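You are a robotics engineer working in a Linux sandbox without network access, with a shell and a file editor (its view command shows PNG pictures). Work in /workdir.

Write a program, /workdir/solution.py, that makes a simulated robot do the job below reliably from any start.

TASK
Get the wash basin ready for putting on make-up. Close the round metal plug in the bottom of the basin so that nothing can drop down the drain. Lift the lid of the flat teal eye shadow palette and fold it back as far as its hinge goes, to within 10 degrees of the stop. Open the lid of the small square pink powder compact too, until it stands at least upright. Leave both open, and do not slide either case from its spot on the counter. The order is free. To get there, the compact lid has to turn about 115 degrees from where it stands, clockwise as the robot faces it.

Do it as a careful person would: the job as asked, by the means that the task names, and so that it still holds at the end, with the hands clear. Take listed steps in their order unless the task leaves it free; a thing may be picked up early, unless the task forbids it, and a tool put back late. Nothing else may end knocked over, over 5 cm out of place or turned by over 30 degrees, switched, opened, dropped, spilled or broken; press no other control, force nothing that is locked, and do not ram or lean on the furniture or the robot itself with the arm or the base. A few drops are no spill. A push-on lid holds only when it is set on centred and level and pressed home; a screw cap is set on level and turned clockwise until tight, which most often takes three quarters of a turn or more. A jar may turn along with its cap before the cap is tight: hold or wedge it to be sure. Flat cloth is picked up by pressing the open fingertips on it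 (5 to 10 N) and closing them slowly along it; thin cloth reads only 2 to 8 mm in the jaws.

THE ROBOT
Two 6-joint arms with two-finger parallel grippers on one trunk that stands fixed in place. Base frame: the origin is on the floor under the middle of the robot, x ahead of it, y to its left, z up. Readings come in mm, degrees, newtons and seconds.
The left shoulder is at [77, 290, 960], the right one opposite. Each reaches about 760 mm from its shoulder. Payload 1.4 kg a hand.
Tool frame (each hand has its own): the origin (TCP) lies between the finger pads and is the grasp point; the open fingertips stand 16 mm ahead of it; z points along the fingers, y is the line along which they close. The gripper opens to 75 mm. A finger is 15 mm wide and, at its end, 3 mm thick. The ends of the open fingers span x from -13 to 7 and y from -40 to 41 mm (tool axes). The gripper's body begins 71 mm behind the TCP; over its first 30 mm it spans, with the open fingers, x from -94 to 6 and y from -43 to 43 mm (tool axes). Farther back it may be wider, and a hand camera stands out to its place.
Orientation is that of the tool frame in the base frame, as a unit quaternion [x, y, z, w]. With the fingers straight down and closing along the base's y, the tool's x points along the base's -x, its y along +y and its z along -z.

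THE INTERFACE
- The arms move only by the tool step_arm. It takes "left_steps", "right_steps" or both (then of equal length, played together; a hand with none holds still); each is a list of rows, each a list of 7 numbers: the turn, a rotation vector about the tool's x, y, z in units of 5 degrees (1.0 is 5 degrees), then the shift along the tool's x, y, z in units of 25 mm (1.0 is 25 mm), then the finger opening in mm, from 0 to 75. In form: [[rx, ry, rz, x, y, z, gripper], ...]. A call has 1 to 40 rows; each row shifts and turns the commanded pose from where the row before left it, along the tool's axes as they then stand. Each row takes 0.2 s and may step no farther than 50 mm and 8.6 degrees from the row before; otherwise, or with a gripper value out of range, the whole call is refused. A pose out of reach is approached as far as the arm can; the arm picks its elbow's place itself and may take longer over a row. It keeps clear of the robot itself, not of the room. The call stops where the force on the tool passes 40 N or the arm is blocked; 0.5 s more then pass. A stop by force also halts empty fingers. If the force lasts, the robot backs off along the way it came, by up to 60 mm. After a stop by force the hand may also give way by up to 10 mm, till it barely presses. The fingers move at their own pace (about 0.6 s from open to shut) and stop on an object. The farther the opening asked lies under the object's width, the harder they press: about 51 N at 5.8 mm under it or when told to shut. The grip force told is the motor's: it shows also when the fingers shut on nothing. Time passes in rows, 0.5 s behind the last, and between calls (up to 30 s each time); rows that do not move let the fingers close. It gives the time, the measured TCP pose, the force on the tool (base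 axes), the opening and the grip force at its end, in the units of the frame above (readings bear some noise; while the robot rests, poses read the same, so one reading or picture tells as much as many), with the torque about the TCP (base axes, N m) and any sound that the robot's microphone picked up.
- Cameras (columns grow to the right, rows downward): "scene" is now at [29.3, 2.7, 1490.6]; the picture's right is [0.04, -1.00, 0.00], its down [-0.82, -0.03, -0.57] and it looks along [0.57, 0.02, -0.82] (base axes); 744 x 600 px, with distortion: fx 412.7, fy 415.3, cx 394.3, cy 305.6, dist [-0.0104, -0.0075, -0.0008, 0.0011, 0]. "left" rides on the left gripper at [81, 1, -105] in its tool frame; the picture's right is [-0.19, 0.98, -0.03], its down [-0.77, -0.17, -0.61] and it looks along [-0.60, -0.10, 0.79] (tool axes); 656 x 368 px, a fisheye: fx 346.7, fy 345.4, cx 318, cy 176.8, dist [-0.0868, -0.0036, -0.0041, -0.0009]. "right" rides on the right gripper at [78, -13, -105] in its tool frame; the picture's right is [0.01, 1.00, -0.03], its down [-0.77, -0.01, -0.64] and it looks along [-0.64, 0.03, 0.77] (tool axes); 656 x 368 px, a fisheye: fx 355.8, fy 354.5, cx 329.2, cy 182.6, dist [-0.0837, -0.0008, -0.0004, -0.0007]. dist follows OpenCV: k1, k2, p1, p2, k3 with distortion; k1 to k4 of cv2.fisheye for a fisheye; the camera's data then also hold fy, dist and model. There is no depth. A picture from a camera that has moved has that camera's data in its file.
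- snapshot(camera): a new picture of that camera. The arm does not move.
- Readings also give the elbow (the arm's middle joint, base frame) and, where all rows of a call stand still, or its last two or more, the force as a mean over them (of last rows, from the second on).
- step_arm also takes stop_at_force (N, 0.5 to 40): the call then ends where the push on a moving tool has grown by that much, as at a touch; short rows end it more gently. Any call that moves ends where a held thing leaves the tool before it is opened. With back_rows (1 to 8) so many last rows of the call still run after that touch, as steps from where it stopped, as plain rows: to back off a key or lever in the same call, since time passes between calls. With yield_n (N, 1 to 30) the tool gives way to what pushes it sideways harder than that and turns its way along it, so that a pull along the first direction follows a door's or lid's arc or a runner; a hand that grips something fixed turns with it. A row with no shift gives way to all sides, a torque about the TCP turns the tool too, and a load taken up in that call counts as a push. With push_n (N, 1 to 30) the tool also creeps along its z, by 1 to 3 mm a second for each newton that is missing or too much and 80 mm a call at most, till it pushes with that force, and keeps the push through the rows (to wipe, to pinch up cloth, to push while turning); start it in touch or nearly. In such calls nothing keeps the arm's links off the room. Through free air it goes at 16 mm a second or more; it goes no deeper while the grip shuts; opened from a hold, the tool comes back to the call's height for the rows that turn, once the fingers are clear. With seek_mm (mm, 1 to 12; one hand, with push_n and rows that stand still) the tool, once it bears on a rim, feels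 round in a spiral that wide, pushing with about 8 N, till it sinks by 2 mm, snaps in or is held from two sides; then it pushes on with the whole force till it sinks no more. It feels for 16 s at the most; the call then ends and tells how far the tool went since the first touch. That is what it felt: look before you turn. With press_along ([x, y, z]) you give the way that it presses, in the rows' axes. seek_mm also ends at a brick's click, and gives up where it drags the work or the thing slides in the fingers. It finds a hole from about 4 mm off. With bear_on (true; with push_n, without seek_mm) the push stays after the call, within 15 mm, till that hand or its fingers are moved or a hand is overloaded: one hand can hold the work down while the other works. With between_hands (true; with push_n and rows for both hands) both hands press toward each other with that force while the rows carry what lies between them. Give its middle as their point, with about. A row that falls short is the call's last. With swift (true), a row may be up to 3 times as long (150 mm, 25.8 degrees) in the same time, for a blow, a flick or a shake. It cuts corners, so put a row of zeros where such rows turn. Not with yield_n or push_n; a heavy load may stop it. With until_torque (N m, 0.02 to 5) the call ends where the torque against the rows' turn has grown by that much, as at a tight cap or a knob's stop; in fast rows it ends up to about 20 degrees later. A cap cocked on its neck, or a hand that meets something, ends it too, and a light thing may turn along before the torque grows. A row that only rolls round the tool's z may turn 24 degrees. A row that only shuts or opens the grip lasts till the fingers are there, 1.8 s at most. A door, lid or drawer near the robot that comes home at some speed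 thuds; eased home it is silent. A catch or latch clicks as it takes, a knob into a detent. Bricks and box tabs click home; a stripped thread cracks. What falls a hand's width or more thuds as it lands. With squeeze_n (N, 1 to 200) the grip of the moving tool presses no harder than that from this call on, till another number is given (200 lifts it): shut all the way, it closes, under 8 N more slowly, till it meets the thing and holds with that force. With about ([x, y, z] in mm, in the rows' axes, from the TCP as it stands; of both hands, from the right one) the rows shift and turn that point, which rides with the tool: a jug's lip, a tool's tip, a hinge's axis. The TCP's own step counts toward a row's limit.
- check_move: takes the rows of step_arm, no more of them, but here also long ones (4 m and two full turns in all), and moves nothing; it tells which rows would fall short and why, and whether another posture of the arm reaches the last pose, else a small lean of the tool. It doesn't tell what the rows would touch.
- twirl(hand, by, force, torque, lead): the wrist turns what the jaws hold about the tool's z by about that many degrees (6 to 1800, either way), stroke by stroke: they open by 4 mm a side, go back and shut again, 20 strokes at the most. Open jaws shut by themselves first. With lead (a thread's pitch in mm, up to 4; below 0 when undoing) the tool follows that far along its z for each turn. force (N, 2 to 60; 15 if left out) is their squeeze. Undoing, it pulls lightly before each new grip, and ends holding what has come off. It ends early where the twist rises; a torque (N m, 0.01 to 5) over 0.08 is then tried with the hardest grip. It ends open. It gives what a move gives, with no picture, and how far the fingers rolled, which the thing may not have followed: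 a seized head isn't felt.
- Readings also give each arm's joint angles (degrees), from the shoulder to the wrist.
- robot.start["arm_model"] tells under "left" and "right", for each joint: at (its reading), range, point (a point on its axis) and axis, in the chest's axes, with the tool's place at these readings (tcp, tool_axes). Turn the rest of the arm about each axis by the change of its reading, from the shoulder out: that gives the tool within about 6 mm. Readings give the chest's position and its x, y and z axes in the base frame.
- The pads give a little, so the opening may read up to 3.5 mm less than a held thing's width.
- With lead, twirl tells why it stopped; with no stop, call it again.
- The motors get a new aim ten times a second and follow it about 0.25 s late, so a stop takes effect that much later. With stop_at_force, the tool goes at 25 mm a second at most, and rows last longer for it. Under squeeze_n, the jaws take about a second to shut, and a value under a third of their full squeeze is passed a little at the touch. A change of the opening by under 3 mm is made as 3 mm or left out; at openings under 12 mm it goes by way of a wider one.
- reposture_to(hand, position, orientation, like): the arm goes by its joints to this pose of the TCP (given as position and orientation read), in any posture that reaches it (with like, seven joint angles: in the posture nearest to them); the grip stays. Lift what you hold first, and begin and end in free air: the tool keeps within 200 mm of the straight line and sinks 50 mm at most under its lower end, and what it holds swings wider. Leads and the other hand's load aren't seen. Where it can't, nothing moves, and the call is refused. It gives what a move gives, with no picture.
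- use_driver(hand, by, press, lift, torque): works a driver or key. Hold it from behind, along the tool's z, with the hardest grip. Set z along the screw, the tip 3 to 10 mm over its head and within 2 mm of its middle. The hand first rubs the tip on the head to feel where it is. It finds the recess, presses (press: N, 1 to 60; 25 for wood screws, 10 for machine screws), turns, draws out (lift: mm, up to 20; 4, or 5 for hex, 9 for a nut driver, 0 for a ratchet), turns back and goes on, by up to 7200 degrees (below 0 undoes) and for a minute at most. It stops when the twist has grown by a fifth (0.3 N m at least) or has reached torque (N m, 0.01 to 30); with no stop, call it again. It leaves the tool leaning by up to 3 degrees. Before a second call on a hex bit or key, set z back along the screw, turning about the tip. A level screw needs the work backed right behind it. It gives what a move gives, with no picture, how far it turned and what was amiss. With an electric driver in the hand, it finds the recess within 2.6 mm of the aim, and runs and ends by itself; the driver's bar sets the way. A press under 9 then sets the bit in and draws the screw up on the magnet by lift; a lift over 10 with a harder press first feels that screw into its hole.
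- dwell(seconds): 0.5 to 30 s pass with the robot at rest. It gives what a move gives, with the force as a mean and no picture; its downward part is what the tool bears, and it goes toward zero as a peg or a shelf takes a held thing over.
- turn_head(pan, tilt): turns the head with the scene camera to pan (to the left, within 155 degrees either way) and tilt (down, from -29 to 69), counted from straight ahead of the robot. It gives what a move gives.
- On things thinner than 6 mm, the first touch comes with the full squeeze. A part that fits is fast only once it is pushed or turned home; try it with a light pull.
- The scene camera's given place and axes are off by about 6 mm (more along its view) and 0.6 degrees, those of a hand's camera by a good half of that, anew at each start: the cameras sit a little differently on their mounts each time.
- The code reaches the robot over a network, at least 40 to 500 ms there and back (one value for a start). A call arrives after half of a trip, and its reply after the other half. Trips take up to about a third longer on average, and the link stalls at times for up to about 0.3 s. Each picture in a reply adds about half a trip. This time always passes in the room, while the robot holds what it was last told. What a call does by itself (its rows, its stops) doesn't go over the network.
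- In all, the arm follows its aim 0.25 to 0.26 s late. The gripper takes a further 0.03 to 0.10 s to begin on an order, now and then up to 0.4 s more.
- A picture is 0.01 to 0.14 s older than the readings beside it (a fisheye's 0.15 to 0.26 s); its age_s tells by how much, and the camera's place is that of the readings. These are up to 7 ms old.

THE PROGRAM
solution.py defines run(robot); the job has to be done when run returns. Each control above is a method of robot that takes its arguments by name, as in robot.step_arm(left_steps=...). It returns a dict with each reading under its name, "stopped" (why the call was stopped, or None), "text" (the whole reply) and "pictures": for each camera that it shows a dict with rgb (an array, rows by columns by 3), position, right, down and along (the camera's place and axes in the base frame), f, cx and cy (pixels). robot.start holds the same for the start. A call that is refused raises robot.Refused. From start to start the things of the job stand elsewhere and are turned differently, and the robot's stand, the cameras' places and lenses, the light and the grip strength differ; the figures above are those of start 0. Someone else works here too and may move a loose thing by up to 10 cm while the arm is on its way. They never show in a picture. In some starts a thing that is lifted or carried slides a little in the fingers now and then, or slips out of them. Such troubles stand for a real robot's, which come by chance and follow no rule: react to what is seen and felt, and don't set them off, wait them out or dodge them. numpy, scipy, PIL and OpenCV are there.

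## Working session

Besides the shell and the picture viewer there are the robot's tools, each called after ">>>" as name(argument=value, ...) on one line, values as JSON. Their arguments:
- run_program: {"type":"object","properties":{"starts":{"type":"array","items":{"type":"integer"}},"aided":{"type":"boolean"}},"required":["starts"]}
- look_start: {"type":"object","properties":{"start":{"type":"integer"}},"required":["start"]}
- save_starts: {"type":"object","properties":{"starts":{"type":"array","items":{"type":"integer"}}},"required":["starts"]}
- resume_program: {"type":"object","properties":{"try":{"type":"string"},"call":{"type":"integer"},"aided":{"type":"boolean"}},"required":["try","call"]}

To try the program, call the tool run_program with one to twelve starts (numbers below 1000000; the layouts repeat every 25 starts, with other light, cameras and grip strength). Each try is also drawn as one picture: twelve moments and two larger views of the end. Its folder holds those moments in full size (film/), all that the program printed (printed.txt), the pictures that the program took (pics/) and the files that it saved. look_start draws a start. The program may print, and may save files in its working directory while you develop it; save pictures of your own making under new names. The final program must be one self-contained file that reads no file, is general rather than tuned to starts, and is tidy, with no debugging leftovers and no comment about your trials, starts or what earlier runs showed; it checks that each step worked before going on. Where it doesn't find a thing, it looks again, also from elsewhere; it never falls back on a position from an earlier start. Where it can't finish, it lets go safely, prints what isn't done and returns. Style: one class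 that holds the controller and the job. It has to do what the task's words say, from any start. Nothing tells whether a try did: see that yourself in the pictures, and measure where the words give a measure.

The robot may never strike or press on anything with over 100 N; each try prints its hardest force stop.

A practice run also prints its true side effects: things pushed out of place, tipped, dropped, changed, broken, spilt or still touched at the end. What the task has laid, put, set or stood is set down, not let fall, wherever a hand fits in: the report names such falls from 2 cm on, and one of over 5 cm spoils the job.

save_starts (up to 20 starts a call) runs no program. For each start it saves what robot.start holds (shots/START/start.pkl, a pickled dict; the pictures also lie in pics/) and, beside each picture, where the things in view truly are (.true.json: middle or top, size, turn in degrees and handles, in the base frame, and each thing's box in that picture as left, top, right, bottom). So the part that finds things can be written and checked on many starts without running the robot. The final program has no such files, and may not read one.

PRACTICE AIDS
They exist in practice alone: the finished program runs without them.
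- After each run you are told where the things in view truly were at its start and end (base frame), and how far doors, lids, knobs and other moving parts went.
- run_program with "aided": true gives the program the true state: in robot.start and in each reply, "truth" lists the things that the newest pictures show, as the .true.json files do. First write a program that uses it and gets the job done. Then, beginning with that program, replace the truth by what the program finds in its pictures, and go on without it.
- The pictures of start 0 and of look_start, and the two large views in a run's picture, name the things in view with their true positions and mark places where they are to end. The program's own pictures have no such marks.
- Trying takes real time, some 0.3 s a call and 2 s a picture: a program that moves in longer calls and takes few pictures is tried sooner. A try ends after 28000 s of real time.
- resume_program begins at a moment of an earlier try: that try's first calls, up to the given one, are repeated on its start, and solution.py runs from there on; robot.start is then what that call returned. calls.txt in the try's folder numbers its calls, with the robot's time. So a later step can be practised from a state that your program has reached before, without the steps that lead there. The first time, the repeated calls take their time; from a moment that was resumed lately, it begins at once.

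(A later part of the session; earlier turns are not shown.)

```bash
cd /workdir && cat src/e_case.py src/f_plug.py src/g_run.py
```

```text
    # ---- gripping a case

    @staticmethod
    def lifting_grips(case):
        if case.kind == "compact":
            choices = [(0, 0, X), (0, 0, Y)]
        else:
            end = CASE_SIZE[case.kind][0] * case.scale / 2 - 10
            choices = product([side * x for x in (22, 36, end) for side in (-1, 1)], (-8, -4, 0, 4, 8), [Y])
        grips = []
        for (x, roll, across), lean, side, deepest in product(choices, range(-60, 61, 4), (1, -1), (12, 9)):
            depth = deepest + abs(lean) / 20 - 1.1 * abs(roll)
            if depth > 5:
                grip = edge_grip(case, x, lean, side, depth, roll=roll, across=across)
                grips.append(changed(grip, cost=grip.cost + 0.5 * abs(roll) + 14 - depth))
        return grips

    @staticmethod
    def lid_places(case):
        end = CASE_SIZE[case.kind][0] * case.scale / 2 - 12
        return product((0,) if case.kind == "compact" else (0, -end / 2, end / 2, -end, end), range(-70, 71, 5), (1, -1))

    def setting_grips(self, case):
        stances = {130: 28, STOP + TIPPED: 0, 103: 6 if case.kind == "compact" else 25, 88: 30, 75: 32, 62: 35, 53: 38, 45: 45}
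        grips = [face_grip(case, *place, stance) for place in self.lid_places(case) for stance in stances]
        return [changed(grip, cost=grip.cost + stances[grip.lid],
                        later=[standing(changed(case, lid=grip.lid), grip.lid, max(0, STOP - grip.lid)) @ grip.frame])
                for grip in grips]

    def spreading_grips(self, case):
        return [lid_spread(case, *place, stance) for place in self.lid_places(case) for stance in (44, 50, 56, 63, 70)]

    @staticmethod
    def passing_grips(held, up):
        """Pinches on the lid (up = 1) or on the base of a held case that keep clear of the holder's fingers."""
        def cleared(grip):
            return changed(grip, cost=grip.cost + 3 * max(0, 7 - finger_gap(grip.frame, inverse(held.frame))))

        if up < 0:
            places, depth, roll = (-18, 18, -21, 21), 8, 1.5
        else:
            places, depth, roll = ((-22, 22), 6.5, 2) if held.kind == "palette" else ((0,), 7, -2)
        return [min((cleared(edge_grip(held, x, lean, side, depth, up, roll)) for x in places), key=lambda grip: grip.cost)
                for lean, side in product((-34, -17, 17, 34), (1, -1))]

    def best_grip(self, frame, grips, hands=HANDS):
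        """The hand and the grip that suit a case in this pose best; without any, the score is minus infinity."""
        best = SimpleNamespace(score=-np.inf)
        for grip, hand in product(sorted(grips, key=lambda grip: grip.cost), hands):
            postures = [joints_for(hand, frame @ tool) for tool in (grip.frame, *grip.later[-1:])]
            slack = min(self.slack(q) for q in postures)
            score = min(slack, 25) - 2 * max(0, 14 - slack) - grip.cost
            if slack > 3 and score > best.score:
                gap = min(self.clearance(hand, q) for q in postures)
                score -= max(0, 35 - gap) + 5 * max(0, 19 - gap)
                if gap > 0 and score > best.score and all(self.slack(joints_for(hand, frame @ tool)) > 2 for tool in grip.way):
                    best = changed(grip, hand=hand, score=score)
        return best

    def approach(self, case, grip, any_lid=False):
        """Follows a grip's way in, steering by the hand's camera. Returns the case as last seen."""
        def placed(tool):
            return case.frame @ lid_swing(case, case.lid - grip.lid if grip.part in ("lid", "faces") else 0) @ tool

        if grip.score == -np.inf:
            raise RuntimeError(f"the {case.kind} is out of the fingers' reach")
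        hand, planned = grip.hand, case
        self.opening[hand] = 75.0
        start = stand_off(case, grip)
        self.travel(hand, self.posture(hand, case.frame @ start))
        case = self.track(hand, case, FAR, least=0.4, any_lid=any_lid)
        if self.held and abs(case.lid - grip.lid) > 20:
            self.held[OTHER[hand]].lid = case.lid
            raise LidMisjudged("the lid doesn't stand as expected")
        self.homes.setdefault(case.kind, planned)
        self.opening[hand] = grip.opening
        outward = grip.normal @ grip.frame[:3, :3]
        self.exits[hand] = outward + unit(EYE - TIP)
        for share in (0.2, 0.65) if grip.rise > 10 else (0, 0.3, 0.65):
            self.settle(hand, placed((1 - share) * start + share * grip.way[0]), tries=2, within=4, mm=15)
            case = self.track(hand, case, NEAR)
        self.untouched, way, index = (self.seen, case), [*grip.way, grip.way[-1]], 0
        for _ in range(3 * len(way)):
            target = placed(way[index])
            along = unit(np.cross(target[:3, 1], target[:3, :3] @ outward))
            target[:3, 3] += along * np.clip((apply(self.tool(hand), TIP) - apply(target, TIP)) @ along, -1, 1)
            self.settle(hand, target, tries=3, mm=4)
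            case = self.track(hand, case, NEAR)
            miss = apply(inverse(placed(way[index])) @ self.tool(hand), TIP) - TIP
            index = 0 if miss @ outward > 5.5 and grip.part != "none" else index + 1
            if index >= len(way) - (np.linalg.norm(miss) < 3):
                return case
        raise RuntimeError(f"the {hand} fingers don't get round the {case.kind}")

    def take(self, case, grip, any_lid=False):
        """Pinches the case. Returns where it stood before it was touched, as this arm reads it."""
        case, hand = self.approach(case, grip, any_lid), grip.hand
        expected = grip.span * case.scale
        width = self.grip(hand, max(0, expected - 9), squeeze_n=20) + 0.4
        if width < expected - 6:
            self.grip(hand, grip.opening)
            self.settle(hand, self.tool(hand) @ pose(-6 * unit(self.exits[hand])), tries=2, mm=4)
            width = self.grip(hand, max(0, expected - 9), squeeze_n=20) + 0.4
        if abs(width - expected) > 2.5 + 0.04 * expected * (not self.held):
            raise RuntimeError(f"the {hand} hand has missed the {case.kind}")
        if not self.held and not case.lid:
            case = rescaled(self.seen, case, width / grip.span)
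        width = self.grip(hand, 0, squeeze_n=200)
        self.held[hand] = changed(case, frame=inverse(self.tool(hand)) @ case.frame, grip=grip, width=width)
        self.review(hand)
        return rescaled(*self.untouched, case.scale).frame

    def review(self, hand, swing=3):
        """Looks how the case lies in the hand. Only a hand on the lid's faces sees how far it is open."""
        held = self.held[hand]
        if held.grip.part == "faces":
            self.held[hand], spread = clamped(held, swing)
            case = self.track(hand, self.carried(hand), spread, least=0)
        else:
            case = changed(self.track(hand, self.carried(hand), NEAR, least=0), lid=held.lid)
        self.held[hand] = changed(case, frame=inverse(self.tool(hand)) @ case.frame)
        return self.held[hand]

    def carried(self, hand):
        return changed(self.held[hand], frame=self.tool(hand) @ self.held[hand].frame)

    def release(self, hand):
        """Lets go of what the hand holds, if anything, and draws the fingers away from the work."""
        self.grip(hand, self.held.pop(hand).grip.opening if hand in self.held else 75)
        self.withdraw(hand)

    def withdraw(self, hand):
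        if hand in self.exits:
            away = self.aim[hand] @ pose(70 * unit(self.exits.pop(hand)))
            self.move(hand, *[chain(hand, self.posture(hand, tool))[0] for tool in self.line(hand, away, mm=10)])

    def lift(self, hand, height=40):
        start, aim = self.tool(hand), self.aim[hand]
        self.move(hand, pose(50 * Z) @ aim, mm=5)
        if self.tool(hand)[2, 3] < start[2, 3] + 12:
            self.move(hand, aim)
            self.release(hand)
            raise RuntimeError("the case doesn't come off the counter")
        self.move(hand, pose((height - 30) * Z) @ self.aim[hand] @ pose(-20 * Z), mm=10)

    def set_down(self, hand, home, stance):
        """Stands the case on a spot, front edge first and its lid at this angle to the counter, and lets go."""
        def over(height, droop=0):
            return pose(height * Z) @ home @ standing(held, stance, droop) @ inverse(held.frame)

        held = self.held[hand]
        self.travel(hand, self.posture(hand, over(42, max(0, held.lid - stance)) @ pose(30 * unit(EYE - TIP))))
        held = self.review(hand, swing=12)
        pivot, droop = apply(held.frame, hinge(held)), max(0, held.lid - stance)
        self.settle(hand, over(14, droop), pivot)
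        for angle in np.arange(droop, 10, -12):
            self.settle(hand, over(2, angle), pivot, tries=1, mm=3)
        for height in (-3, -9, -15):
            self.settle(hand, over(height), pivot, tries=1, mm=2)
            if apply(self.tool(hand), pivot)[2] > apply(over(height), pivot)[2] + 3.5:
                break
        self.lids[held.kind] = min(stance, held.lid, STOP)
        self.release(hand)

    # ---- working with both hands

    def meeting(self, holder, held, grips, swing):
        """The other hand's best grip on a held case, with the posture in which the holder offers it."""
        hand = OTHER[holder]
        now = np.r_[self.joints(holder), self.joints(hand)]

        def stations(grip):
            hold, half = inverse(held.frame), lid_swing(held, swing / 2)
            away = pose(35 * grip.normal) @ grip.frame @ pose(35 * unit(EYE - TIP))
            return [(hold, grip.frame), (inverse(half) @ hold, half @ grip.frame),
                    (hold, stand_off(held, grip)), (inverse(half) @ hold, half @ away)]

        def merit(frame, index, floor):
            score = -grips[index].cost - from_box(frame[:3, 3], [320, -150, 980], [450, 150, 1200])
            score -= 60 * (held.lid > 30) * max(0, -0.1 - (frame @ turn(X, -swing / 2))[2, 2])
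            postures, ease = [], 30
            for side, tool in zip((holder, hand) * 4, np.concatenate(tools[index])):
                q = joints_for(side, frame @ tool)
                ease = min(ease, self.slack(q), 82 - abs(q[4] - 90), 165 - q[2])
                postures.append((side, q))
                if score + 1.5 * ease < floor:
                    return -np.inf
            score += 1.5 * ease - 0.02 * np.abs(np.r_[postures[0][1], postures[1][1]] - now).sum()
            if score > floor:
                gap = min(sphere_gap(self.spheres(*a), self.spheres(*b)) for a, b in zip(postures[::2], postures[1::2]))
                score += min(0, gap - 25) + min(0, *(self.clearance(*item) - 50 for item in postures))
            return score

        tools, found = [stations(grip) for grip in grips], [(-100, pose(), 0)] * 4
        for rotation in Rotation.random(2500, self.chance).as_matrix():
            frame = pose(self.chance.uniform([330, -120, 990], [440, 120, 1180]), rotation)
            found += [(merit(frame, index, found[3][0]), frame, index) for index in range(len(grips))]
            found = sorted(found, key=lambda item: -item[0])[:4]
        for size, rank in product(np.linspace(1, 0.2, 150), range(4)):
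            score, frame, index = found[rank]
            frame = nudge(size * self.chance.normal(size=6) * np.repeat([20, 10], 3), frame[:3, 3]) @ frame
            found[rank] = max(found[rank], (merit(frame, index, score), frame, index), key=lambda item: item[0])
        score, frame, index = max(found, key=lambda item: item[0])
        return changed(grips[index], hand=hand, score=score, offer=joints_for(holder, frame @ inverse(held.frame)))

    def base_grips(self, held, setting):
        """Pinches on the base, the dearer the worse the other hand can reach the lid's faces later on."""
        grips, faces = self.passing_grips(held, -1), [face_grip(held, *setting.place, AJAR)]
        for grip in grips:
            ajar = changed(held, frame=inverse(grip.frame), lid=AJAR)
            grip.cost += max(0, 20 - self.meeting(OTHER[setting.hand], ajar, faces, STOP - AJAR).score)
        return grips

    def join(self, holder, grips, swing=0, any_lid=False):
        """The free hand takes one of these grips on the case that the holder has."""
        grip = self.meeting(holder, self.held[holder], grips, swing)
        if grip.score + grip.cost < -15:
            raise RuntimeError("the hands find no place to meet")
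        self.travel(grip.hand, PARKED)
        self.travel(holder, grip.offer)
        self.review(holder)
        self.take(self.carried(holder), grip, any_lid)

    def unfold(self, upper, degrees):
        """Turns the lid, which the upper hand holds, and the base apart."""
        paths = {}
        for hand in HANDS:
            held, end = self.held[hand], degrees / 2 if hand == upper else -degrees / 2
            paths[hand] = [self.aim[hand] @ held.frame @ lid_swing(held, angle) @ inverse(held.frame) for angle in np.linspace(0, end, 20)]
        for held in self.held.values():
            held.lid += degrees
        self.held[upper].frame = self.held[upper].frame @ lid_swing(self.held[upper], -degrees)
        if self.follow(paths):
            raise RuntimeError("the hands were stopped while turning the lid")

    def open_in_hands(self, setting):
        """One hand holds the base of the lifted case while the other turns the lid, and ends up carrying the case by it."""
        upper, lower, unsure = setting.hand, OTHER[setting.hand], False
        for _ in range(14):
            if not self.held:
                raise RuntimeError("the case has slipped from the fingers")
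            try:
                if upper in self.held and self.held[upper].grip.part == "faces":
                    self.release(lower)
                    return self.travel(lower, PARKED)
                if lower not in self.held:
                    self.release(lower)
                    self.join(upper, self.base_grips(self.review(upper), setting), any_lid=unsure)
                self.release(upper)
                held = self.review(lower)
                if held.lid < 35:
                    self.join(lower, self.passing_grips(held, 1), AJAR - held.lid, unsure)
                    self.unfold(upper, AJAR - self.held[upper].lid)
                else:
                    self.join(lower, [face_grip(held, *setting.place, held.lid)], STOP - held.lid, unsure)
                    self.unfold(upper, STOP - 2 - self.held[upper].lid)
                unsure = False
            except RuntimeError as trouble:
                print(f"Trying again, as {trouble}.")
                unsure = not isinstance(trouble, LidMisjudged)
        raise RuntimeError("the hands don't get the lid open")

    # ---- the plug

    def pointing(self, point):
        """The hand and the turn of its tool that suit pressing down on a point best."""
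        best = (-np.inf, None, None)
        for lean, hand, azimuth, roll in product(range(15, 61, 5), HANDS, range(-90, 91, 15), range(-180, 180, 10)):
            rotation = spin(2, np.radians(azimuth)) @ spin(1, np.radians(180 - lean)) @ spin(2, np.radians(roll))
            score = -0.4 * lean - 0.6 * np.degrees(np.arccos(rotation[2] @ unit(EYE - TIP)))
            if score + 95 > best[0]:
                shifts = (ORIGIN, 40 * Z, 20 * Z - 70 * rotation[:, 2])
                postures = [joints_for(hand, pose(point - rotation @ TIP + shift, rotation)) for shift in shifts]
                slack = min(self.slack(q) for q in postures)
                if slack > 3:
                    gap = min(self.clearance(hand, q) for q in postures)
                    score += 1.5 * min(slack, 35) + min(gap, 40) + 2 * min(0, gap - 30)
                    best = max(best, (score, hand, rotation), key=lambda item: item[0])
        if best[1] is None:
            raise RuntimeError("the plug is out of reach")
        return best[1:]

    def press_down(self, hand, target, force):
        """Lowers the fingertips over a pose until they touch, presses and lifts them. Returns the level they got to."""
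        self.settle(hand, pose(40 * Z) @ target, tries=3)
        for height in range(24, -41, -8):
            self.settle(hand, pose(height * Z) @ target, tries=1, mm=4)
            if apply(self.tool(hand), TIP)[2] > apply(target, TIP)[2] + height + 11:
                break
        self.move(hand, *[self.loaded(hand, self.tool(hand), -force * Z)] * 2, mm=5)
        level = apply(self.tool(hand), TIP)[2]
        self.move(hand, self.tool(hand), pose(45 * Z) @ self.tool(hand), mm=12)
        return level

    def close_plug(self):
        """Presses on the plug with shut fingertips until the head's camera sees that it has gone all the way down."""
        centre = self.room[:3, 3] - PLUG_DEPTH * Z
        (hand, rotation), cap, drops = self.pointing(centre), centre + PLUG_TRAVEL * Z, [0]
        self.opening[hand] = 0.0
        for force in (7, 12, 18, 26):
            for height, back in ((50, 90), (20, 70)):
                self.travel(hand, self.posture(hand, pose(centre + height * Z, rotation) @ pose(-back * Z - TIP)))
                plug = fit_plug(self.look(hand), centre)
                if plug.clearness < 0.7:
                    raise RuntimeError(f"the {hand} camera doesn't make out the plug")
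                # Until the bowl has been touched, the flange's size helps to tell how far off it is.
                eye = self.seen.camera[:3, 3]
                centre = eye + (plug.centre - eye) / plug.scale ** (0.4 * (len(drops) == 1))
            centre[2] = self.press_down(hand, pose(centre, rotation) @ pose(-TIP), force)
            self.move(hand, self.aim[hand] @ pose(-80 * Z))
            self.travel(hand, PARKED)
            drops.append(cap_drop(self.first_view, self.look("scene"), cap))
            if drops[-1] > PLUG_TRAVEL - 1.2 or PLUG_TRAVEL / 2 < drops[-1] < drops[-2] + 0.7:
                return
        raise RuntimeError("the plug doesn't stay down")

    # ---- the job

    def stroke(self, case, goal, end):
        """Draws one end (1 or -1) of the shut palette to where it lies in the goal pose, with a fingertip on the lid."""
        hand, strokes = self.nearer_hand(case), []
        bearing = np.arctan2(*(case.frame[:3, 3] - shoulder(hand))[1::-1])
        near = -15 * np.sign(case.frame[:2, 1] @ [np.cos(bearing), np.sin(bearing)])
        for x, lean, azimuth, roll in product((48, 32, 14), range(20, 76, 5), range(-30, 31, 15), range(-105, 106, 15)):
            rotation = spin(2, bearing + np.radians(azimuth)) @ spin(1, np.radians(180 - lean)) @ spin(2, np.radians(roll))
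            slant, start = np.degrees(np.arccos(rotation[2] @ unit(EYE - TIP))), np.array([end * x, near, LID_TOP]) * case.scale
            strokes.append(fingertip_stroke(case.frame[:3, :3].T @ rotation, start, apply(inverse(case.frame) @ goal, start),
                                            0.2 * slant + 3 * max(0, slant - 72) - 0.8 * x))
        stroke = self.best_grip(case.frame, strokes, [hand])
        first, last = self.approach(case, stroke).frame @ [stroke.frame, stroke.later[0]]
        shift = (last - first)[:3, 3] * [1, 1, 0]
        self.settle(hand, pose(-2 * Z) @ first, tries=1, mm=4)
        way = [self.loaded(hand, pose(share * shift) @ first, 1.3 * bool(share) * unit(shift) - 3.2 * Z)
               for share in (0, 0.25, 0.5, 0.75, 1, 1)]
        self.move(hand, *way, mm=4)
        self.move(hand, self.tool(hand), pose(35 * Z) @ self.tool(hand), mm=8)
        self.withdraw(hand)

    def swivel(self, case):
        """Turns the palette on its spot if the jaws can't get across it as it lies. Returns it as it then lies."""
        grips, start = self.lifting_grips(case), case.frame
        if case.kind == "compact" or self.best_grip(start, grips).score > -22:
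            return case
        spot = pose(self.homes.get(case.kind, case).frame[:3, 3], start[:3, :3])
        goal = max(range(-90, 91, 10), key=lambda angle: self.best_grip(spot @ turn(Z, angle), grips).score - 0.3 * abs(angle))
        end = np.sign(goal * start[:3, 1] @ (shoulder(self.nearer_hand(case)) - start[:3, 3])) or 1
        for count in range(12):
            turned = twist(inverse(start) @ case.frame)[2]
            if abs(goal - turned) < 7 or self.best_grip(case.frame, grips).score > 8:
                break
            most = 18 if count else 10
            self.stroke(case, spot @ turn(Z, turned + np.clip(goal - turned, -most, most)), end * (-1) ** count)
            self.travel(self.nearer_hand(case), PARKED)
            found = self.spot(case.kind)
            case = changed(found, frame=found.frame @ turn(Z, 180 * (found.frame[:3, 1] @ case.frame[:3, 1] < 0)))
        return case

    def pick_up(self, kind):
        """Lifts a shut case. Returns the grip for setting it down again and its spot as that arm reads it."""
        case = self.swivel(self.inspect(kind))
        home = self.homes.get(kind, case).frame
        lifting, setting = max(([self.best_grip(case.frame, self.lifting_grips(case), [hand]),
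                                 self.best_grip(home, self.setting_grips(case), [hand])] for hand in HANDS),
                               key=lambda pair: pair[0].score + pair[1].score)
        if setting.score == -np.inf:
            raise RuntimeError("no hand could set it down open")
        spot = self.take(case, lifting)
        self.lift(lifting.hand)
        return setting, spot @ inverse(case.frame) @ home

    def straighten(self, case):
        """Lifts the open case by its lid and sets it on its spot anew."""
        error = inverse(case.frame) @ self.homes[case.kind].frame
        grip = self.best_grip(case.frame, [face_grip(case, *place, case.lid) for place in self.lid_places(case)])
        self.take(case, grip)
        spot = self.carried(grip.hand).frame @ nudge(0.8 * np.r_[error[:3, 3], twist(error)])
        self.lift(grip.hand, 20 + STOP - case.lid)
        self.review(grip.hand, swing=30)
        self.set_down(grip.hand, spot, case.lid + TIPPED / 2)

    def spread(self, case):
        """Turns the half-open lid farther back by parting the fingers between it and the base."""
        grip = self.best_grip(case.frame, self.spreading_grips(case))
        case, hand = self.approach(case, grip), grip.hand
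        for tool in grip.later:
            self.settle(hand, case.frame @ tool, tries=2, mm=4)
            self.grip(hand, 2 * np.linalg.norm((tool - grip.frame)[:3, 3]))
        self.exits[hand] = unit(EYE - TIP) + 0.7 * unit(apply(tool, TIP) * [0, 1, 1] - hinge(case)) @ tool[:3, :3]
        self.grip(hand, self.opening[hand] - 10)
        self.withdraw(hand)
        fits = [self.track(hand, changed(case, lid=lid), 1.5 * NEAR, least=0) for lid in np.linspace(case.lid, STOP - 2, 3)]
        self.lids[case.kind] = min(fits, key=lambda fit: fit.miss).lid

    def open_case(self, kind):
        if self.lids.get(kind, 0) < 25:
            setting, spot = self.pick_up(kind)
            self.open_in_hands(setting)
            self.set_down(setting.hand, spot, setting.lid)
        for attempt in range(6):
            home = self.homes[kind]
            case = self.from_above(changed(home, lid=self.lids[kind]))
            error, self.lids[kind] = inverse(case.frame) @ home.frame, case.lid
            if max(np.linalg.norm(error[:2, 3]), abs(twist(error)[2])) > 14 + attempt:
                self.straighten(case)
            elif case.lid < OPEN_ENOUGH[kind]:
                self.spread(case)
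            else:
                return
        raise RuntimeError("it doesn't stay wide open on its spot")

    def lay_down(self, hand):
        """Lays a case that can't be opened on its spot, else in the bowl, in whatever way the hand can."""
        held = self.held[hand]
        home = self.homes[held.kind].frame
        places = (home, pose(self.room[:3, 3] - (PLUG_DEPTH - 15) * Z, home[:3, :3]))
        for place, tilt, yaw in product(places, (0, 180, 60, -60, 120, -120), sorted(range(-180, 180, 15), key=abs)):
            frame = place @ turn(Z, yaw) @ turn(X, tilt)
            frame[2, 3] += place[2, 3] + 10 - case_spheres(changed(held, frame=frame))[:, 2].min()
            postures = [joints_for(hand, pose(height * Z) @ frame @ inverse(held.frame)) for height in (0, 50)]
            if all(self.slack(q) > 6 and self.clearance(hand, q) > 15 for q in postures):
                return self.set_down(hand, frame, held.lid)
        raise RuntimeError(f"there is no place to lay the {held.kind} down")

    def clear_hands(self):
        for hand in sorted(HANDS, key=lambda side: (side in self.held, side in self.held and self.held[side].grip.part != "base")):
            if list(self.held) == [hand]:
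                self.lay_down(hand)
            self.release(hand)
            self.travel(hand, PARKED)

    def attempt(self, name, step, *arguments):
        """Tries a step up to three times and leaves the hands clear. Tells whether it is done."""
        for tries_left in (2, 1, 0):
            try:
                try:
                    step(*arguments)
                finally:
                    self.clear_hands()
                return True
            except (RuntimeError, self.robot.Refused) as trouble:
                print(f"{'Trying again' if tries_left else 'Not done'}: {name}, as {trouble}.")
        return False

    def work(self):
        if self.attempt("finding the plug and the cases, and so the whole job", self.survey):
            self.attempt("closing the plug", self.close_plug)
            for kind in ("compact", "palette"):
                self.attempt(f"opening the {kind}", self.open_case, kind)


def run(robot):
    Basin(robot).work()
```

```bash
cd /workdir && cat src/b_view.py
```

```text
def project(view, points):
    """Pixels of points that are given in the camera's frame."""
    x, y, z = np.moveaxis(np.asarray(points, float), -1, 0)
    d = view.dist
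    if view.fisheye:
        radius = np.hypot(x, y) + 1e-9
        angle = np.arctan2(radius, z)
        gain = angle * np.polyval([*d[::-1], 1], np.minimum(angle, 1.3) ** 2) / radius
        u, v = x * gain, y * gain
    else:
        a, b = x / z, y / z
        r2 = a * a + b * b
        gain = 1 + r2 * (d[0] + r2 * (d[1] + r2 * d[4]))
        u = a * gain + 2 * d[2] * a * b + d[3] * (r2 + 2 * a * a)
        v = b * gain + 2 * d[3] * a * b + d[2] * (r2 + 2 * b * b)
    return np.stack([u, v], -1) * view.matrix[[0, 1], [0, 1]] + view.matrix[:2, 2]


def sample(image, pixels):
    pixels = np.asarray(pixels, np.float32)
    return cv2.remap(image, pixels[..., 0], pixels[..., 1], cv2.INTER_LINEAR, borderMode=cv2.BORDER_REPLICATE)


CASE_SIZE = {"palette": (130, 70), "compact": (60, 55)}
SHADED_RIM = {"palette": 1.033, "compact": 1.0}  # from afar, the dark sides hardly count to the size
STOP = 115
BASE_TOP, HINGE_HEIGHT, LID_TOP, TAB_LENGTH = 11, 11.7, 19, 4
USUAL_COUNTER_HEIGHT, PLUG_DEPTH, PLUG_TRAVEL, FLANGE_RADIUS, CAP_RADIUS = 800, 113, 14, 28.3, 17.9

# How far a case's place, turn and lid may be from where they are expected.
FAR, NEAR, ON_COUNTER = map(np.diag, ([15, 15, 15, 4, 4, 4, 5], [4, 4, 4, 1.5, 1.5, 1.5, 1.5], [12, 12, 0, 0, 0, 6, 5]))


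def tint(view, kind):
    """How teal or how pink each pixel is, whatever its brightness."""
    r, g, b = np.moveaxis(np.log(cv2.GaussianBlur(view.rgb, (0, 0), 0.7) + 12), -1, 0)
    return 1.5 * r + 0.7 * b - 2.2 * g if kind == "compact" else 0.85 * g + 0.15 * b - r


def rounded_box(width, depth, bottom, top, radius=2.5):
    angles = np.radians([0, 30, 60, 90])
    ball = np.array([[np.cos(e) * np.cos(a), np.cos(e) * np.sin(a), np.sin(e)] for e in angles[:3] for a in angles] + [Z])
    corner = np.array([width, depth, top - bottom]) / 2 + radius * (ball - 1)
    return np.vstack([corner * signs for signs in product((-1, 1), repeat=3)]) + Z * (top + bottom) / 2


def hinge(case):
    return np.array([0, -CASE_SIZE[case.kind][1] / 2, HINGE_HEIGHT]) * case.scale


def lid_swing(case, angle):
    """The lid's motion from shut, in the case's frame."""
    return turn(X, angle, hinge(case))


def case_pixels(view, case, points):
    """Pixels of points of the unscaled, shut case; those above the base ride on the lid."""
    scaled = points * case.scale
    placed = np.where(points[..., 2:] > BASE_TOP + 0.1, apply(lid_swing(case, case.lid), scaled), scaled)
    return project(view, apply(inverse(view.camera) @ case.frame, placed))


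def outline(view, case, count=120):
    """Points of the case on its outline in a view, with their pixels and outward normals."""
    spans = [(0, BASE_TOP), (HINGE_HEIGHT, LID_TOP)] if case.lid else [(0, LID_TOP)]
    parts = []
    for span in spans:
        box = rounded_box(*CASE_SIZE[case.kind], *span)
        placed = apply(lid_swing(case, case.lid * (span[0] > 0)), box * case.scale)
        seen = apply(inverse(view.camera) @ case.frame, placed)
        seen = seen @ axes(seen.mean(0), X)
        flat = (1000 * seen[:, :2] / seen[:, 2:]).astype(np.float32)
        ring = cv2.convexHull(flat, returnPoints=False)[:, 0]
        ring = np.r_[ring, ring[0]]
        length = np.r_[0, np.cumsum(np.linalg.norm(np.diff(flat[ring], axis=0), axis=1))]
        stations = np.linspace(0, length[-1], count, endpoint=False)
        k = np.searchsorted(length, stations, "right") - 1
        edge = box[ring[k + 1]] - box[ring[k]]
        points = box[ring[k]] + edge * ((stations - length[k]) / np.diff(length)[k])[:, None]
        pixels = case_pixels(view, case, points)
        normals = unit(case_pixels(view, case, points + 1e-3 * edge) - pixels) @ [[0, -1], [1, 0]]
        parts.append((points, pixels, normals * np.sign(((pixels - pixels.mean(0)) * normals).sum())))
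    if len(parts) == 2:
        shapes = [part[1].astype(np.float32) for part in parts[::-1]]
        free = [np.array([cv2.pointPolygonTest(shape, tuple(p), True) < -2 for p in part[1].tolist()])
                for part, shape in zip(parts, shapes)]
        if np.sum(free) > 20:
            parts = [[item[keep] for item in part] for part, keep in zip(parts, free)]
    return [np.vstack(items) for items in zip(*parts)]


def varied(case, change):
    """The case shifted and turned along its own axes by change[:6], its lid by change[6]."""
    return changed(case, frame=case.frame @ nudge(change, Z * BASE_TOP), lid=np.clip(case.lid + change[6], 0, STOP + 2))


def match_case(view, case, spread, any_lid=False):
    """The case shifted, turned and opened until it covers as much of its own colour and as little else as can be."""
    def slab(outer, inner):
        ring, half = np.array([[-1, -1], [1, -1], [1, 1], [-1, 1]]), np.array(CASE_SIZE[case.kind]) / 2
        return case.scale * np.vstack([np.c_[ring * (half - rim), [z] * 4] for rim, z in ((0, outer), (0, inner), (3, inner))])

    sight, size = apply(inverse(view.camera) @ case.frame, Z * BASE_TOP), 200
    gaze = axes(sight, X)
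    focal = size / 2 * np.linalg.norm(sight) / (CASE_SIZE[case.kind][0] / 2 + 75)
    pixels = project(view, np.dstack([*(np.mgrid[:size, :size][::-1] - size / 2), np.full((size, size), focal)]) @ gaze.T)
    shade = tint(view, case.kind)
    shade -= np.median(shade)
    lit = np.clip((cv2.blur(view.rgb.max(-1), (3, 3)) - 35) / 30 + 3 * np.maximum(0, shade - 0.4), 0.05, 1)
    votes = sample(np.clip((shade - 0.22) / 0.12, -1, 1) * lit, pixels) * (np.abs(pixels / shade.shape[::-1] - 0.5) < 0.5).all(-1)
    worth = np.stack([0 * votes, votes, np.clip(votes, -0.03, 0.9)]).reshape(3, -1)  # ground, paint, mirror or powder
    slabs, to_gaze = (slab(0, BASE_TOP), slab(LID_TOP, HINGE_HEIGHT)), inverse(view.camera @ pose(ORIGIN, gaze))

    def score(trial):
        canvas = np.zeros((size, size), np.uint8)
        frames = to_gaze @ trial.frame, to_gaze @ trial.frame @ lid_swing(trial, trial.lid)
        base_first = sum(frame[:3, 2] @ apply(frames[0], hinge(case)) for frame in frames) < 0
        for index in (0, 1) if base_first else (1, 0):
            points = apply(frames[index], slabs[index])
            flat = np.int32(16 * (focal * points[:, :2] / np.maximum(points[:, 2:], 20) + size / 2))
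            cv2.fillConvexPoly(canvas, cv2.convexHull(flat[:8]), 1, shift=4)
            if (points[4] - points[0]) @ points[4] < 0:
                cv2.fillConvexPoly(canvas, flat[8:], 2, shift=4)
        covered = np.flatnonzero(canvas)
        return worth[canvas.ravel()[covered], covered].sum() / 20

    def search(start, spread):
        mean, scatter = np.zeros(7), np.eye(7)
        for _ in range(20):
            best = np.array(sorted(chance.multivariate_normal(mean, scatter, 50),
                                   key=lambda x: x @ x / 2 - score(varied(start, spread @ x)))[:10])
            mean, scatter = best.mean(0), 0.6 * scatter + 0.04 * (best - mean).T @ (best - mean)
        return varied(start, spread @ mean)

    chance = np.random.default_rng(0)
    found = search(case, spread)
    if any_lid:
        starts = [found] + [search(changed(case, lid=lid), spread) for lid in (0, 50, 100)]
        starts = [max((changed(start, lid=lid) for lid in range(0, STOP + 1, 2)), key=score) for start in starts]
        other = max((search(start, np.diag([3, 3, 3, 2, 2, 2, 3])) for start in starts), key=score)
        found = other if score(other) > 1.12 * score(found) else found
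    return changed(found, lid=found.lid * (found.lid > 6))


def case_mask(view, kind, centre, radius):
    """The case-coloured patch near a pixel, and the tint that parts it from its ground."""
    shade = tint(view, kind)
    smooth = cv2.GaussianBlur(shade, (0, 0), 2.5 if view.fisheye else 1.2)
    rows, columns = np.indices(shade.shape)
    near = np.hypot(columns - centre[0], rows - centre[1]) < radius
    if near.sum() < 500:
        return None, 0
    ground, peak = np.percentile(smooth, 50), smooth[near].max()
    if peak - ground < 0.2:
        return None, 0
    _, labels = cv2.connectedComponents((smooth > ground + min(0.55 * (peak - ground), 0.4)).astype(np.uint8))
    mask = labels == 1 + np.argmax(np.bincount(labels[near])[1:])
    return mask, ground + min(0.6 * (np.median(shade[mask]) - ground), 0.36)


def find_edges(view, shade, level, pixels, normals, reach):
    """How far along each normal the case's colour ends, and which of these edges can be trusted."""
    steps = np.arange(-reach - 4, reach + 4.1, 0.5)
    probes = pixels[:, None] + normals[:, None] * steps[:, None]
    profile = sample(shade, probes)
    gathered = np.cumsum(np.clip((profile - level) / 0.1, -0.5, 1), 1)
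    best = np.argmax(gathered - np.minimum.accumulate(gathered, 1), 1)
    valid = (best >= 8) & (best < len(steps) - 9)
    window = np.clip(best, 8, len(steps) - 10)[:, None] + np.arange(-6, 10)
    tints = np.take_along_axis(profile, window, 1)
    colours = np.take_along_axis(sample(view.rgb, probes), window[..., None], 1)
    inner, outer = tints[:, :3].mean(1), tints[:, -3:].mean(1)
    paint, ground = colours[:, 1:5].mean(1), unit(colours[:, -3:].mean(1) + 0.1)
    own = paint - ground * (paint * ground).sum(1)[:, None]
    share = np.clip((colours[:, 3:-3] * own[:, None]).sum(-1) / ((own ** 2).sum(1)[:, None] + 0.1), 0, 1)
    offsets = steps[window[:, 3]] + 0.5 * share.sum(1)
    found = pixels + normals * offsets[:, None]
    valid &= (inner - outer > 0.15) & (found > 4).all(1) & (found < np.array(shade.shape[::-1]) - 5).all(1)
    dark = colours[:, -3:].max((1, 2)) < 0.55 * colours[:, :3].max((1, 2))
    return offsets, valid & ~(dark & (reach > 5))


def fit_case(view, case, spread, reaches):
    """The case moved until its outline matches the view; support is the share that then does."""
    pixels = outline(view, case)[1]
    mask, level = case_mask(view, case.kind, pixels.mean(0), np.ptp(pixels, axis=0).max() / 2 + 12)
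    shade = tint(view, case.kind)
    level = min(level, np.median(shade) + 0.24) if case.lid else level

    def moved(x):
        return varied(case, spread @ x)

    x, misses = np.zeros(7), np.array([np.inf])
    for reach in reaches if mask is not None else ():
        points, pixels, normals = outline(view, moved(x))
        offsets, valid = find_edges(view, shade, level, pixels, normals, reach)
        points, normals, found = points[valid], normals[valid], (pixels + normals * offsets[:, None])[valid]

        def gaps(x):
            return ((case_pixels(view, moved(x), points) - found) * normals).sum(1)

        def cost(x):
            scaled = gaps(x) / max(0.7, reach / 8)
            return np.r_[np.sign(scaled) * np.sqrt(np.log1p(scaled ** 2)), x]

        x = least_squares(cost, x, max_nfev=25, xtol=1e-4, ftol=1e-4).x
        shown = ((pixels > 4) & (pixels < np.array(shade.shape[::-1]) - 5)).all(1).sum()
        misses = np.r_[np.abs(gaps(x)), np.full(max(0, max(shown, len(pixels) // 2) - len(points)), np.inf)]
    return changed(moved(x), support=np.mean(misses < 1.5), miss=np.minimum(misses, 2).mean())


def changed(thing, **news):
    return SimpleNamespace(**{**vars(thing), **news})


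def pixels_of(view, points):
    return project(view, apply(inverse(view.camera), points))


def plan_view(view, image, centre, half, step):
    """An image redrawn as seen from above on the level of a point, and the place of each pixel."""
    span = np.arange(-half, half + step / 2, step)
    places = np.stack(np.meshgrid(span, span, [0.0]), -1)[:, :, 0] + centre
    return sample(image, pixels_of(view, places)), places


def spot_case(view, kind, level):
    """Finds a shut case in the head's view on a counter of about this height, or None."""
    width, depth = CASE_SIZE[kind]
    shade, places = plan_view(view, tint(view, kind), [560, 200, level + BASE_TOP], 630, 3)
    pixels = pixels_of(view, places)
    shown = (pixels > 0).all(-1) & (pixels < view.rgb.shape[1::-1]).all(-1) & (np.abs(places[..., 0] - 560) < 320)
    core = cv2.erode(cv2.GaussianBlur(shade, (0, 0), 2.5), np.ones((7, 7)))
    around = cv2.resize(cv2.medianBlur(cv2.resize(shade, None, fx=0.1, fy=0.1, interpolation=cv2.INTER_AREA), 5), shade.shape[::-1])
    lift = np.where(shown, core - around, 0)
    if lift.max() < 0.2:
        return None
    near = np.linalg.norm(places - places.reshape(-1, 3)[lift.argmax()], axis=-1) < width
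    centre = places[near & (lift > lift.max() / 2)].mean(0) - BASE_TOP * Z
    fits = [fit_case(view, SimpleNamespace(kind=kind, scale=1.0, lid=0, frame=pose(centre, spin(2, yaw))),
                     np.diag([40, 40, 40, 0, 0, 25, 0]), (12, 5, 3, 2)) for yaw in np.radians(range(0, 180, 30))]
    best = max(fits, key=lambda fit: fit.support - 0.2 * fit.miss)
    if best.support < 0.8:
        return None
    scale = (view.camera[2, 3] - level) / (view.camera[2, 3] - best.frame[2, 3])
    return changed(rescaled(view, best, scale), scale=min(scale * SHADED_RIM[kind], 1.08))


def rescaled(view, case, scale):
    """The case of another size that looks the same in this view."""
    eye = view.camera[:3, 3]
    return changed(case, scale=scale, frame=pose(eye + (case.frame[:3, 3] - eye) * scale / case.scale, case.frame[:3, :3]))


def tab_evidence(view, case):
    """How much the middle of the front, left, back and right edge stands out as gold."""
    r, g, b = np.moveaxis(np.log(cv2.GaussianBlur(view.rgb, (0, 0), 0.6) + 12), -1, 0)
    gold, scores = (r + g) / 2 - b, []
    for quarter in range(4):
        edge = CASE_SIZE[case.kind][1 - quarter % 2] / 2
        grid = np.stack(np.meshgrid(np.arange(-20, 20.1), edge + np.arange(-1, 7.1, 0.5), [16.0]), -1)[:, :, 0]
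        patch = cv2.blur(sample(gold, case_pixels(view, case, grid @ spin(2, quarter * np.pi / 2).T)), (1, 3))
        middle = np.minimum(patch[:, 14:20].mean(1), patch[:, 21:27].mean(1))
        scores.append(max(0, (middle - np.maximum(patch[:, 2:10].mean(1), patch[:, 31:39].mean(1))).max()))
    return np.array(scores) * ([1, 1, 1, 1] if case.kind == "compact" else [1, 0, 1, 0])


def spot_plug(view, guess, reach):
    """The middle of the grey disc in the bowl near a guessed place, and how clearly it shows."""
    logs, places = plan_view(view, np.log(view.rgb + 12), guess, reach + 44, 1.5)
    r, g, b = np.moveaxis(logs - np.median(logs, (0, 1)), -1, 0)
    grey = np.clip(b - (r + g) / 2 - 2 * np.maximum(0, np.abs(r - g) - 0.15), -0.05, 0.3)
    radius = 1.5 * np.hypot(*np.mgrid[-29:30, -29:30])
    sector = np.floor(np.arctan2(*np.mgrid[-29:30, -29:30]) / np.pi * 4) % 8

    def mean(where):
        return cv2.filter2D(grey, -1, np.float32(where / where.sum()))

    steps = np.sort([mean((radius > 10) & (radius < 24) & (sector == k)) - mean((radius > 28) & (radius < 42) & (sector == k))
                     for k in range(8)], axis=0)
    score = np.where(np.linalg.norm(places - guess, axis=-1) < reach, steps[:5].mean(0), 0)
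    return places.reshape(-1, 3)[score.argmax()], score.max()


def fit_plug(view, guess):
    """The middle of the drain's flange on the level guessed, its seeming size, and how clearly its rim and the cap's show."""
    guess = spot_plug(view, guess, 70)[0]
    light, places = plan_view(view, np.log(view.rgb[..., 2] + 12), guess, 75, 0.5)
    light = cv2.GaussianBlur(light, (0, 0), 1)
    slope = cv2.Scharr(light, -1, 1, 0) + 1j * cv2.Scharr(light, -1, 0, 1)
    grain = slope ** 2 / (np.abs(slope) ** 2 + 0.2)
    offsets = np.tensordot([0.5j, 0.5], np.mgrid[-70:71, -70:71], 1)

    def rim(radius):
        ring = np.maximum(0, 1 - np.abs(np.abs(offsets) - radius) / 0.75)
        kernel = ring / ring.sum() * np.exp(2j * np.angle(offsets))
        return sum(cv2.filter2D(np.float32(part(grain)), -1, np.float32(part(kernel))) for part in (np.real, np.imag))

    eye, best = view.camera[:3, 3], SimpleNamespace(clearness=-np.inf)
    for scale in np.arange(0.88, 1.15, 0.02):
        flange = np.where(np.linalg.norm(places - guess, axis=-1) < 38, rim(FLANGE_RADIUS * scale), 0)
        centre = places.reshape(-1, 3)[flange.argmax()]
        for height in (0, 3, 7, 11, 13, 15):
            gain = 1 / (1 - scale * height / (eye[2] - guess[2]))
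            near = np.linalg.norm((places - eye - gain * (centre - eye))[..., :2], axis=-1) < 1.2
            clearness = flange.max() + rim(CAP_RADIUS * scale * gain)[near].max(initial=0)
            if clearness > best.clearness:
                best = SimpleNamespace(clearness=clearness, centre=centre, scale=scale)
    return best


def cap_drop(before, after, cap):
    """How far the plug's cap, which the first view shows at this point, has gone down in the second."""
    def patch(view, drop):
        light, places = plan_view(view, np.log(cv2.GaussianBlur(view.rgb[..., 2], (0, 0), 0.6) + 12), cap - drop * Z, 14, 1)
        return light[np.linalg.norm((places - cap)[..., :2], axis=-1) < 14]

    return max(np.arange(-3, 20, 0.5), key=lambda drop: np.corrcoef(patch(before, 0), patch(after, drop))[0, 1])


def edge_heading(view, centre):
    """The direction, up to quarter turns, of the level edges round a point, in radians."""
    light, places = plan_view(view, np.log(view.rgb.mean(-1) + 12), centre, 380, 2.5)
    light = cv2.GaussianBlur(light, (0, 0), 1.2)
    slope = cv2.Scharr(light, -1, 1, 0) + 1j * cv2.Scharr(light, -1, 0, 1)
    keep = (places[..., 0] > 290) & (np.linalg.norm(places - centre, axis=-1) < 380) & (np.abs(slope) > 0.5)
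    slope, flat = slope[keep], (places[keep] - centre) @ [1, 1j, 0]
    headings, scores = np.radians(np.arange(0, 180, 0.5)), []
    for heading in headings:
        along = np.abs(np.sin(np.angle(slope) - heading)) < 0.12
        lines = np.bincount(((flat[along] * np.exp(-1j * heading)).real / 5 + 80).astype(int))
        scores.append((lines ** 2.0).sum())
    return headings[np.argmax(np.sqrt(scores[:180]) + np.sqrt(scores[180:]))]


def fingertip_pixel(light, guess):
    """The topmost point of the dark finger near a pixel."""
    zoom, corner = 4, guess - 22
    grid = np.stack(np.meshgrid(np.arange(44 * zoom), np.arange(56 * zoom)), -1) / zoom + corner
    patch = sample(cv2.GaussianBlur(light, (0, 0), 0.6), grid)
    dark, bright = np.percentile(patch, 4), np.median(patch[:25 * zoom])
    for _ in range(2):
        _, labels, stats, _ = cv2.connectedComponentsWithStats((patch <= (dark + bright) / 2).astype(np.uint8))
        finger = labels == 1 + np.argmax(stats[1:, cv2.CC_STAT_AREA])
        top = np.argmax(finger.sum(1) >= 2 * zoom)
        column = np.average(np.arange(44 * zoom), weights=finger[top:top + 3 * zoom].sum(0) + 1e-9)
        bright = np.median(patch[max(0, top - 5 * zoom):max(1, top - 2 * zoom), max(0, int(column) - 4 * zoom):int(column) + 4 * zoom])
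        bright = max(bright, dark + 1)
    return corner + np.array([column, top]) / zoom


def fit_mount(view, light, mount):
    """The camera's pose on the hand, corrected by where the open fingertips show."""
    tips = np.array([[5.5, -39.6, 16], [5.5, 39.6, 16]])
    seen = np.array([fingertip_pixel(light, guess) for guess in project(view, apply(inverse(mount), tips))])

    def moved(x):
        return nudge(x * np.repeat([2.5, 0.3], 3), mount[:3, 3]) @ mount

    def cost(x):
        return np.r_[(project(view, apply(inverse(moved(x)), tips)) - seen).ravel() / 0.4, x]

    return moved(least_squares(cost, np.zeros(6)).x)


def astride(point, lean, side, up=1, across=Y):
    """Tool pose with the jaws across a level axis and the deepest corner of the fingertips at a point's height."""
    along = np.cross(across, Z)
    rotation = axes(np.sin(np.radians(lean)) * along - up * np.cos(np.radians(lean)) * Z, side * along)
    return pose(point - rotation @ TIP + up * 5.5 * abs(rotation[2, 0]) * Z, rotation)
```

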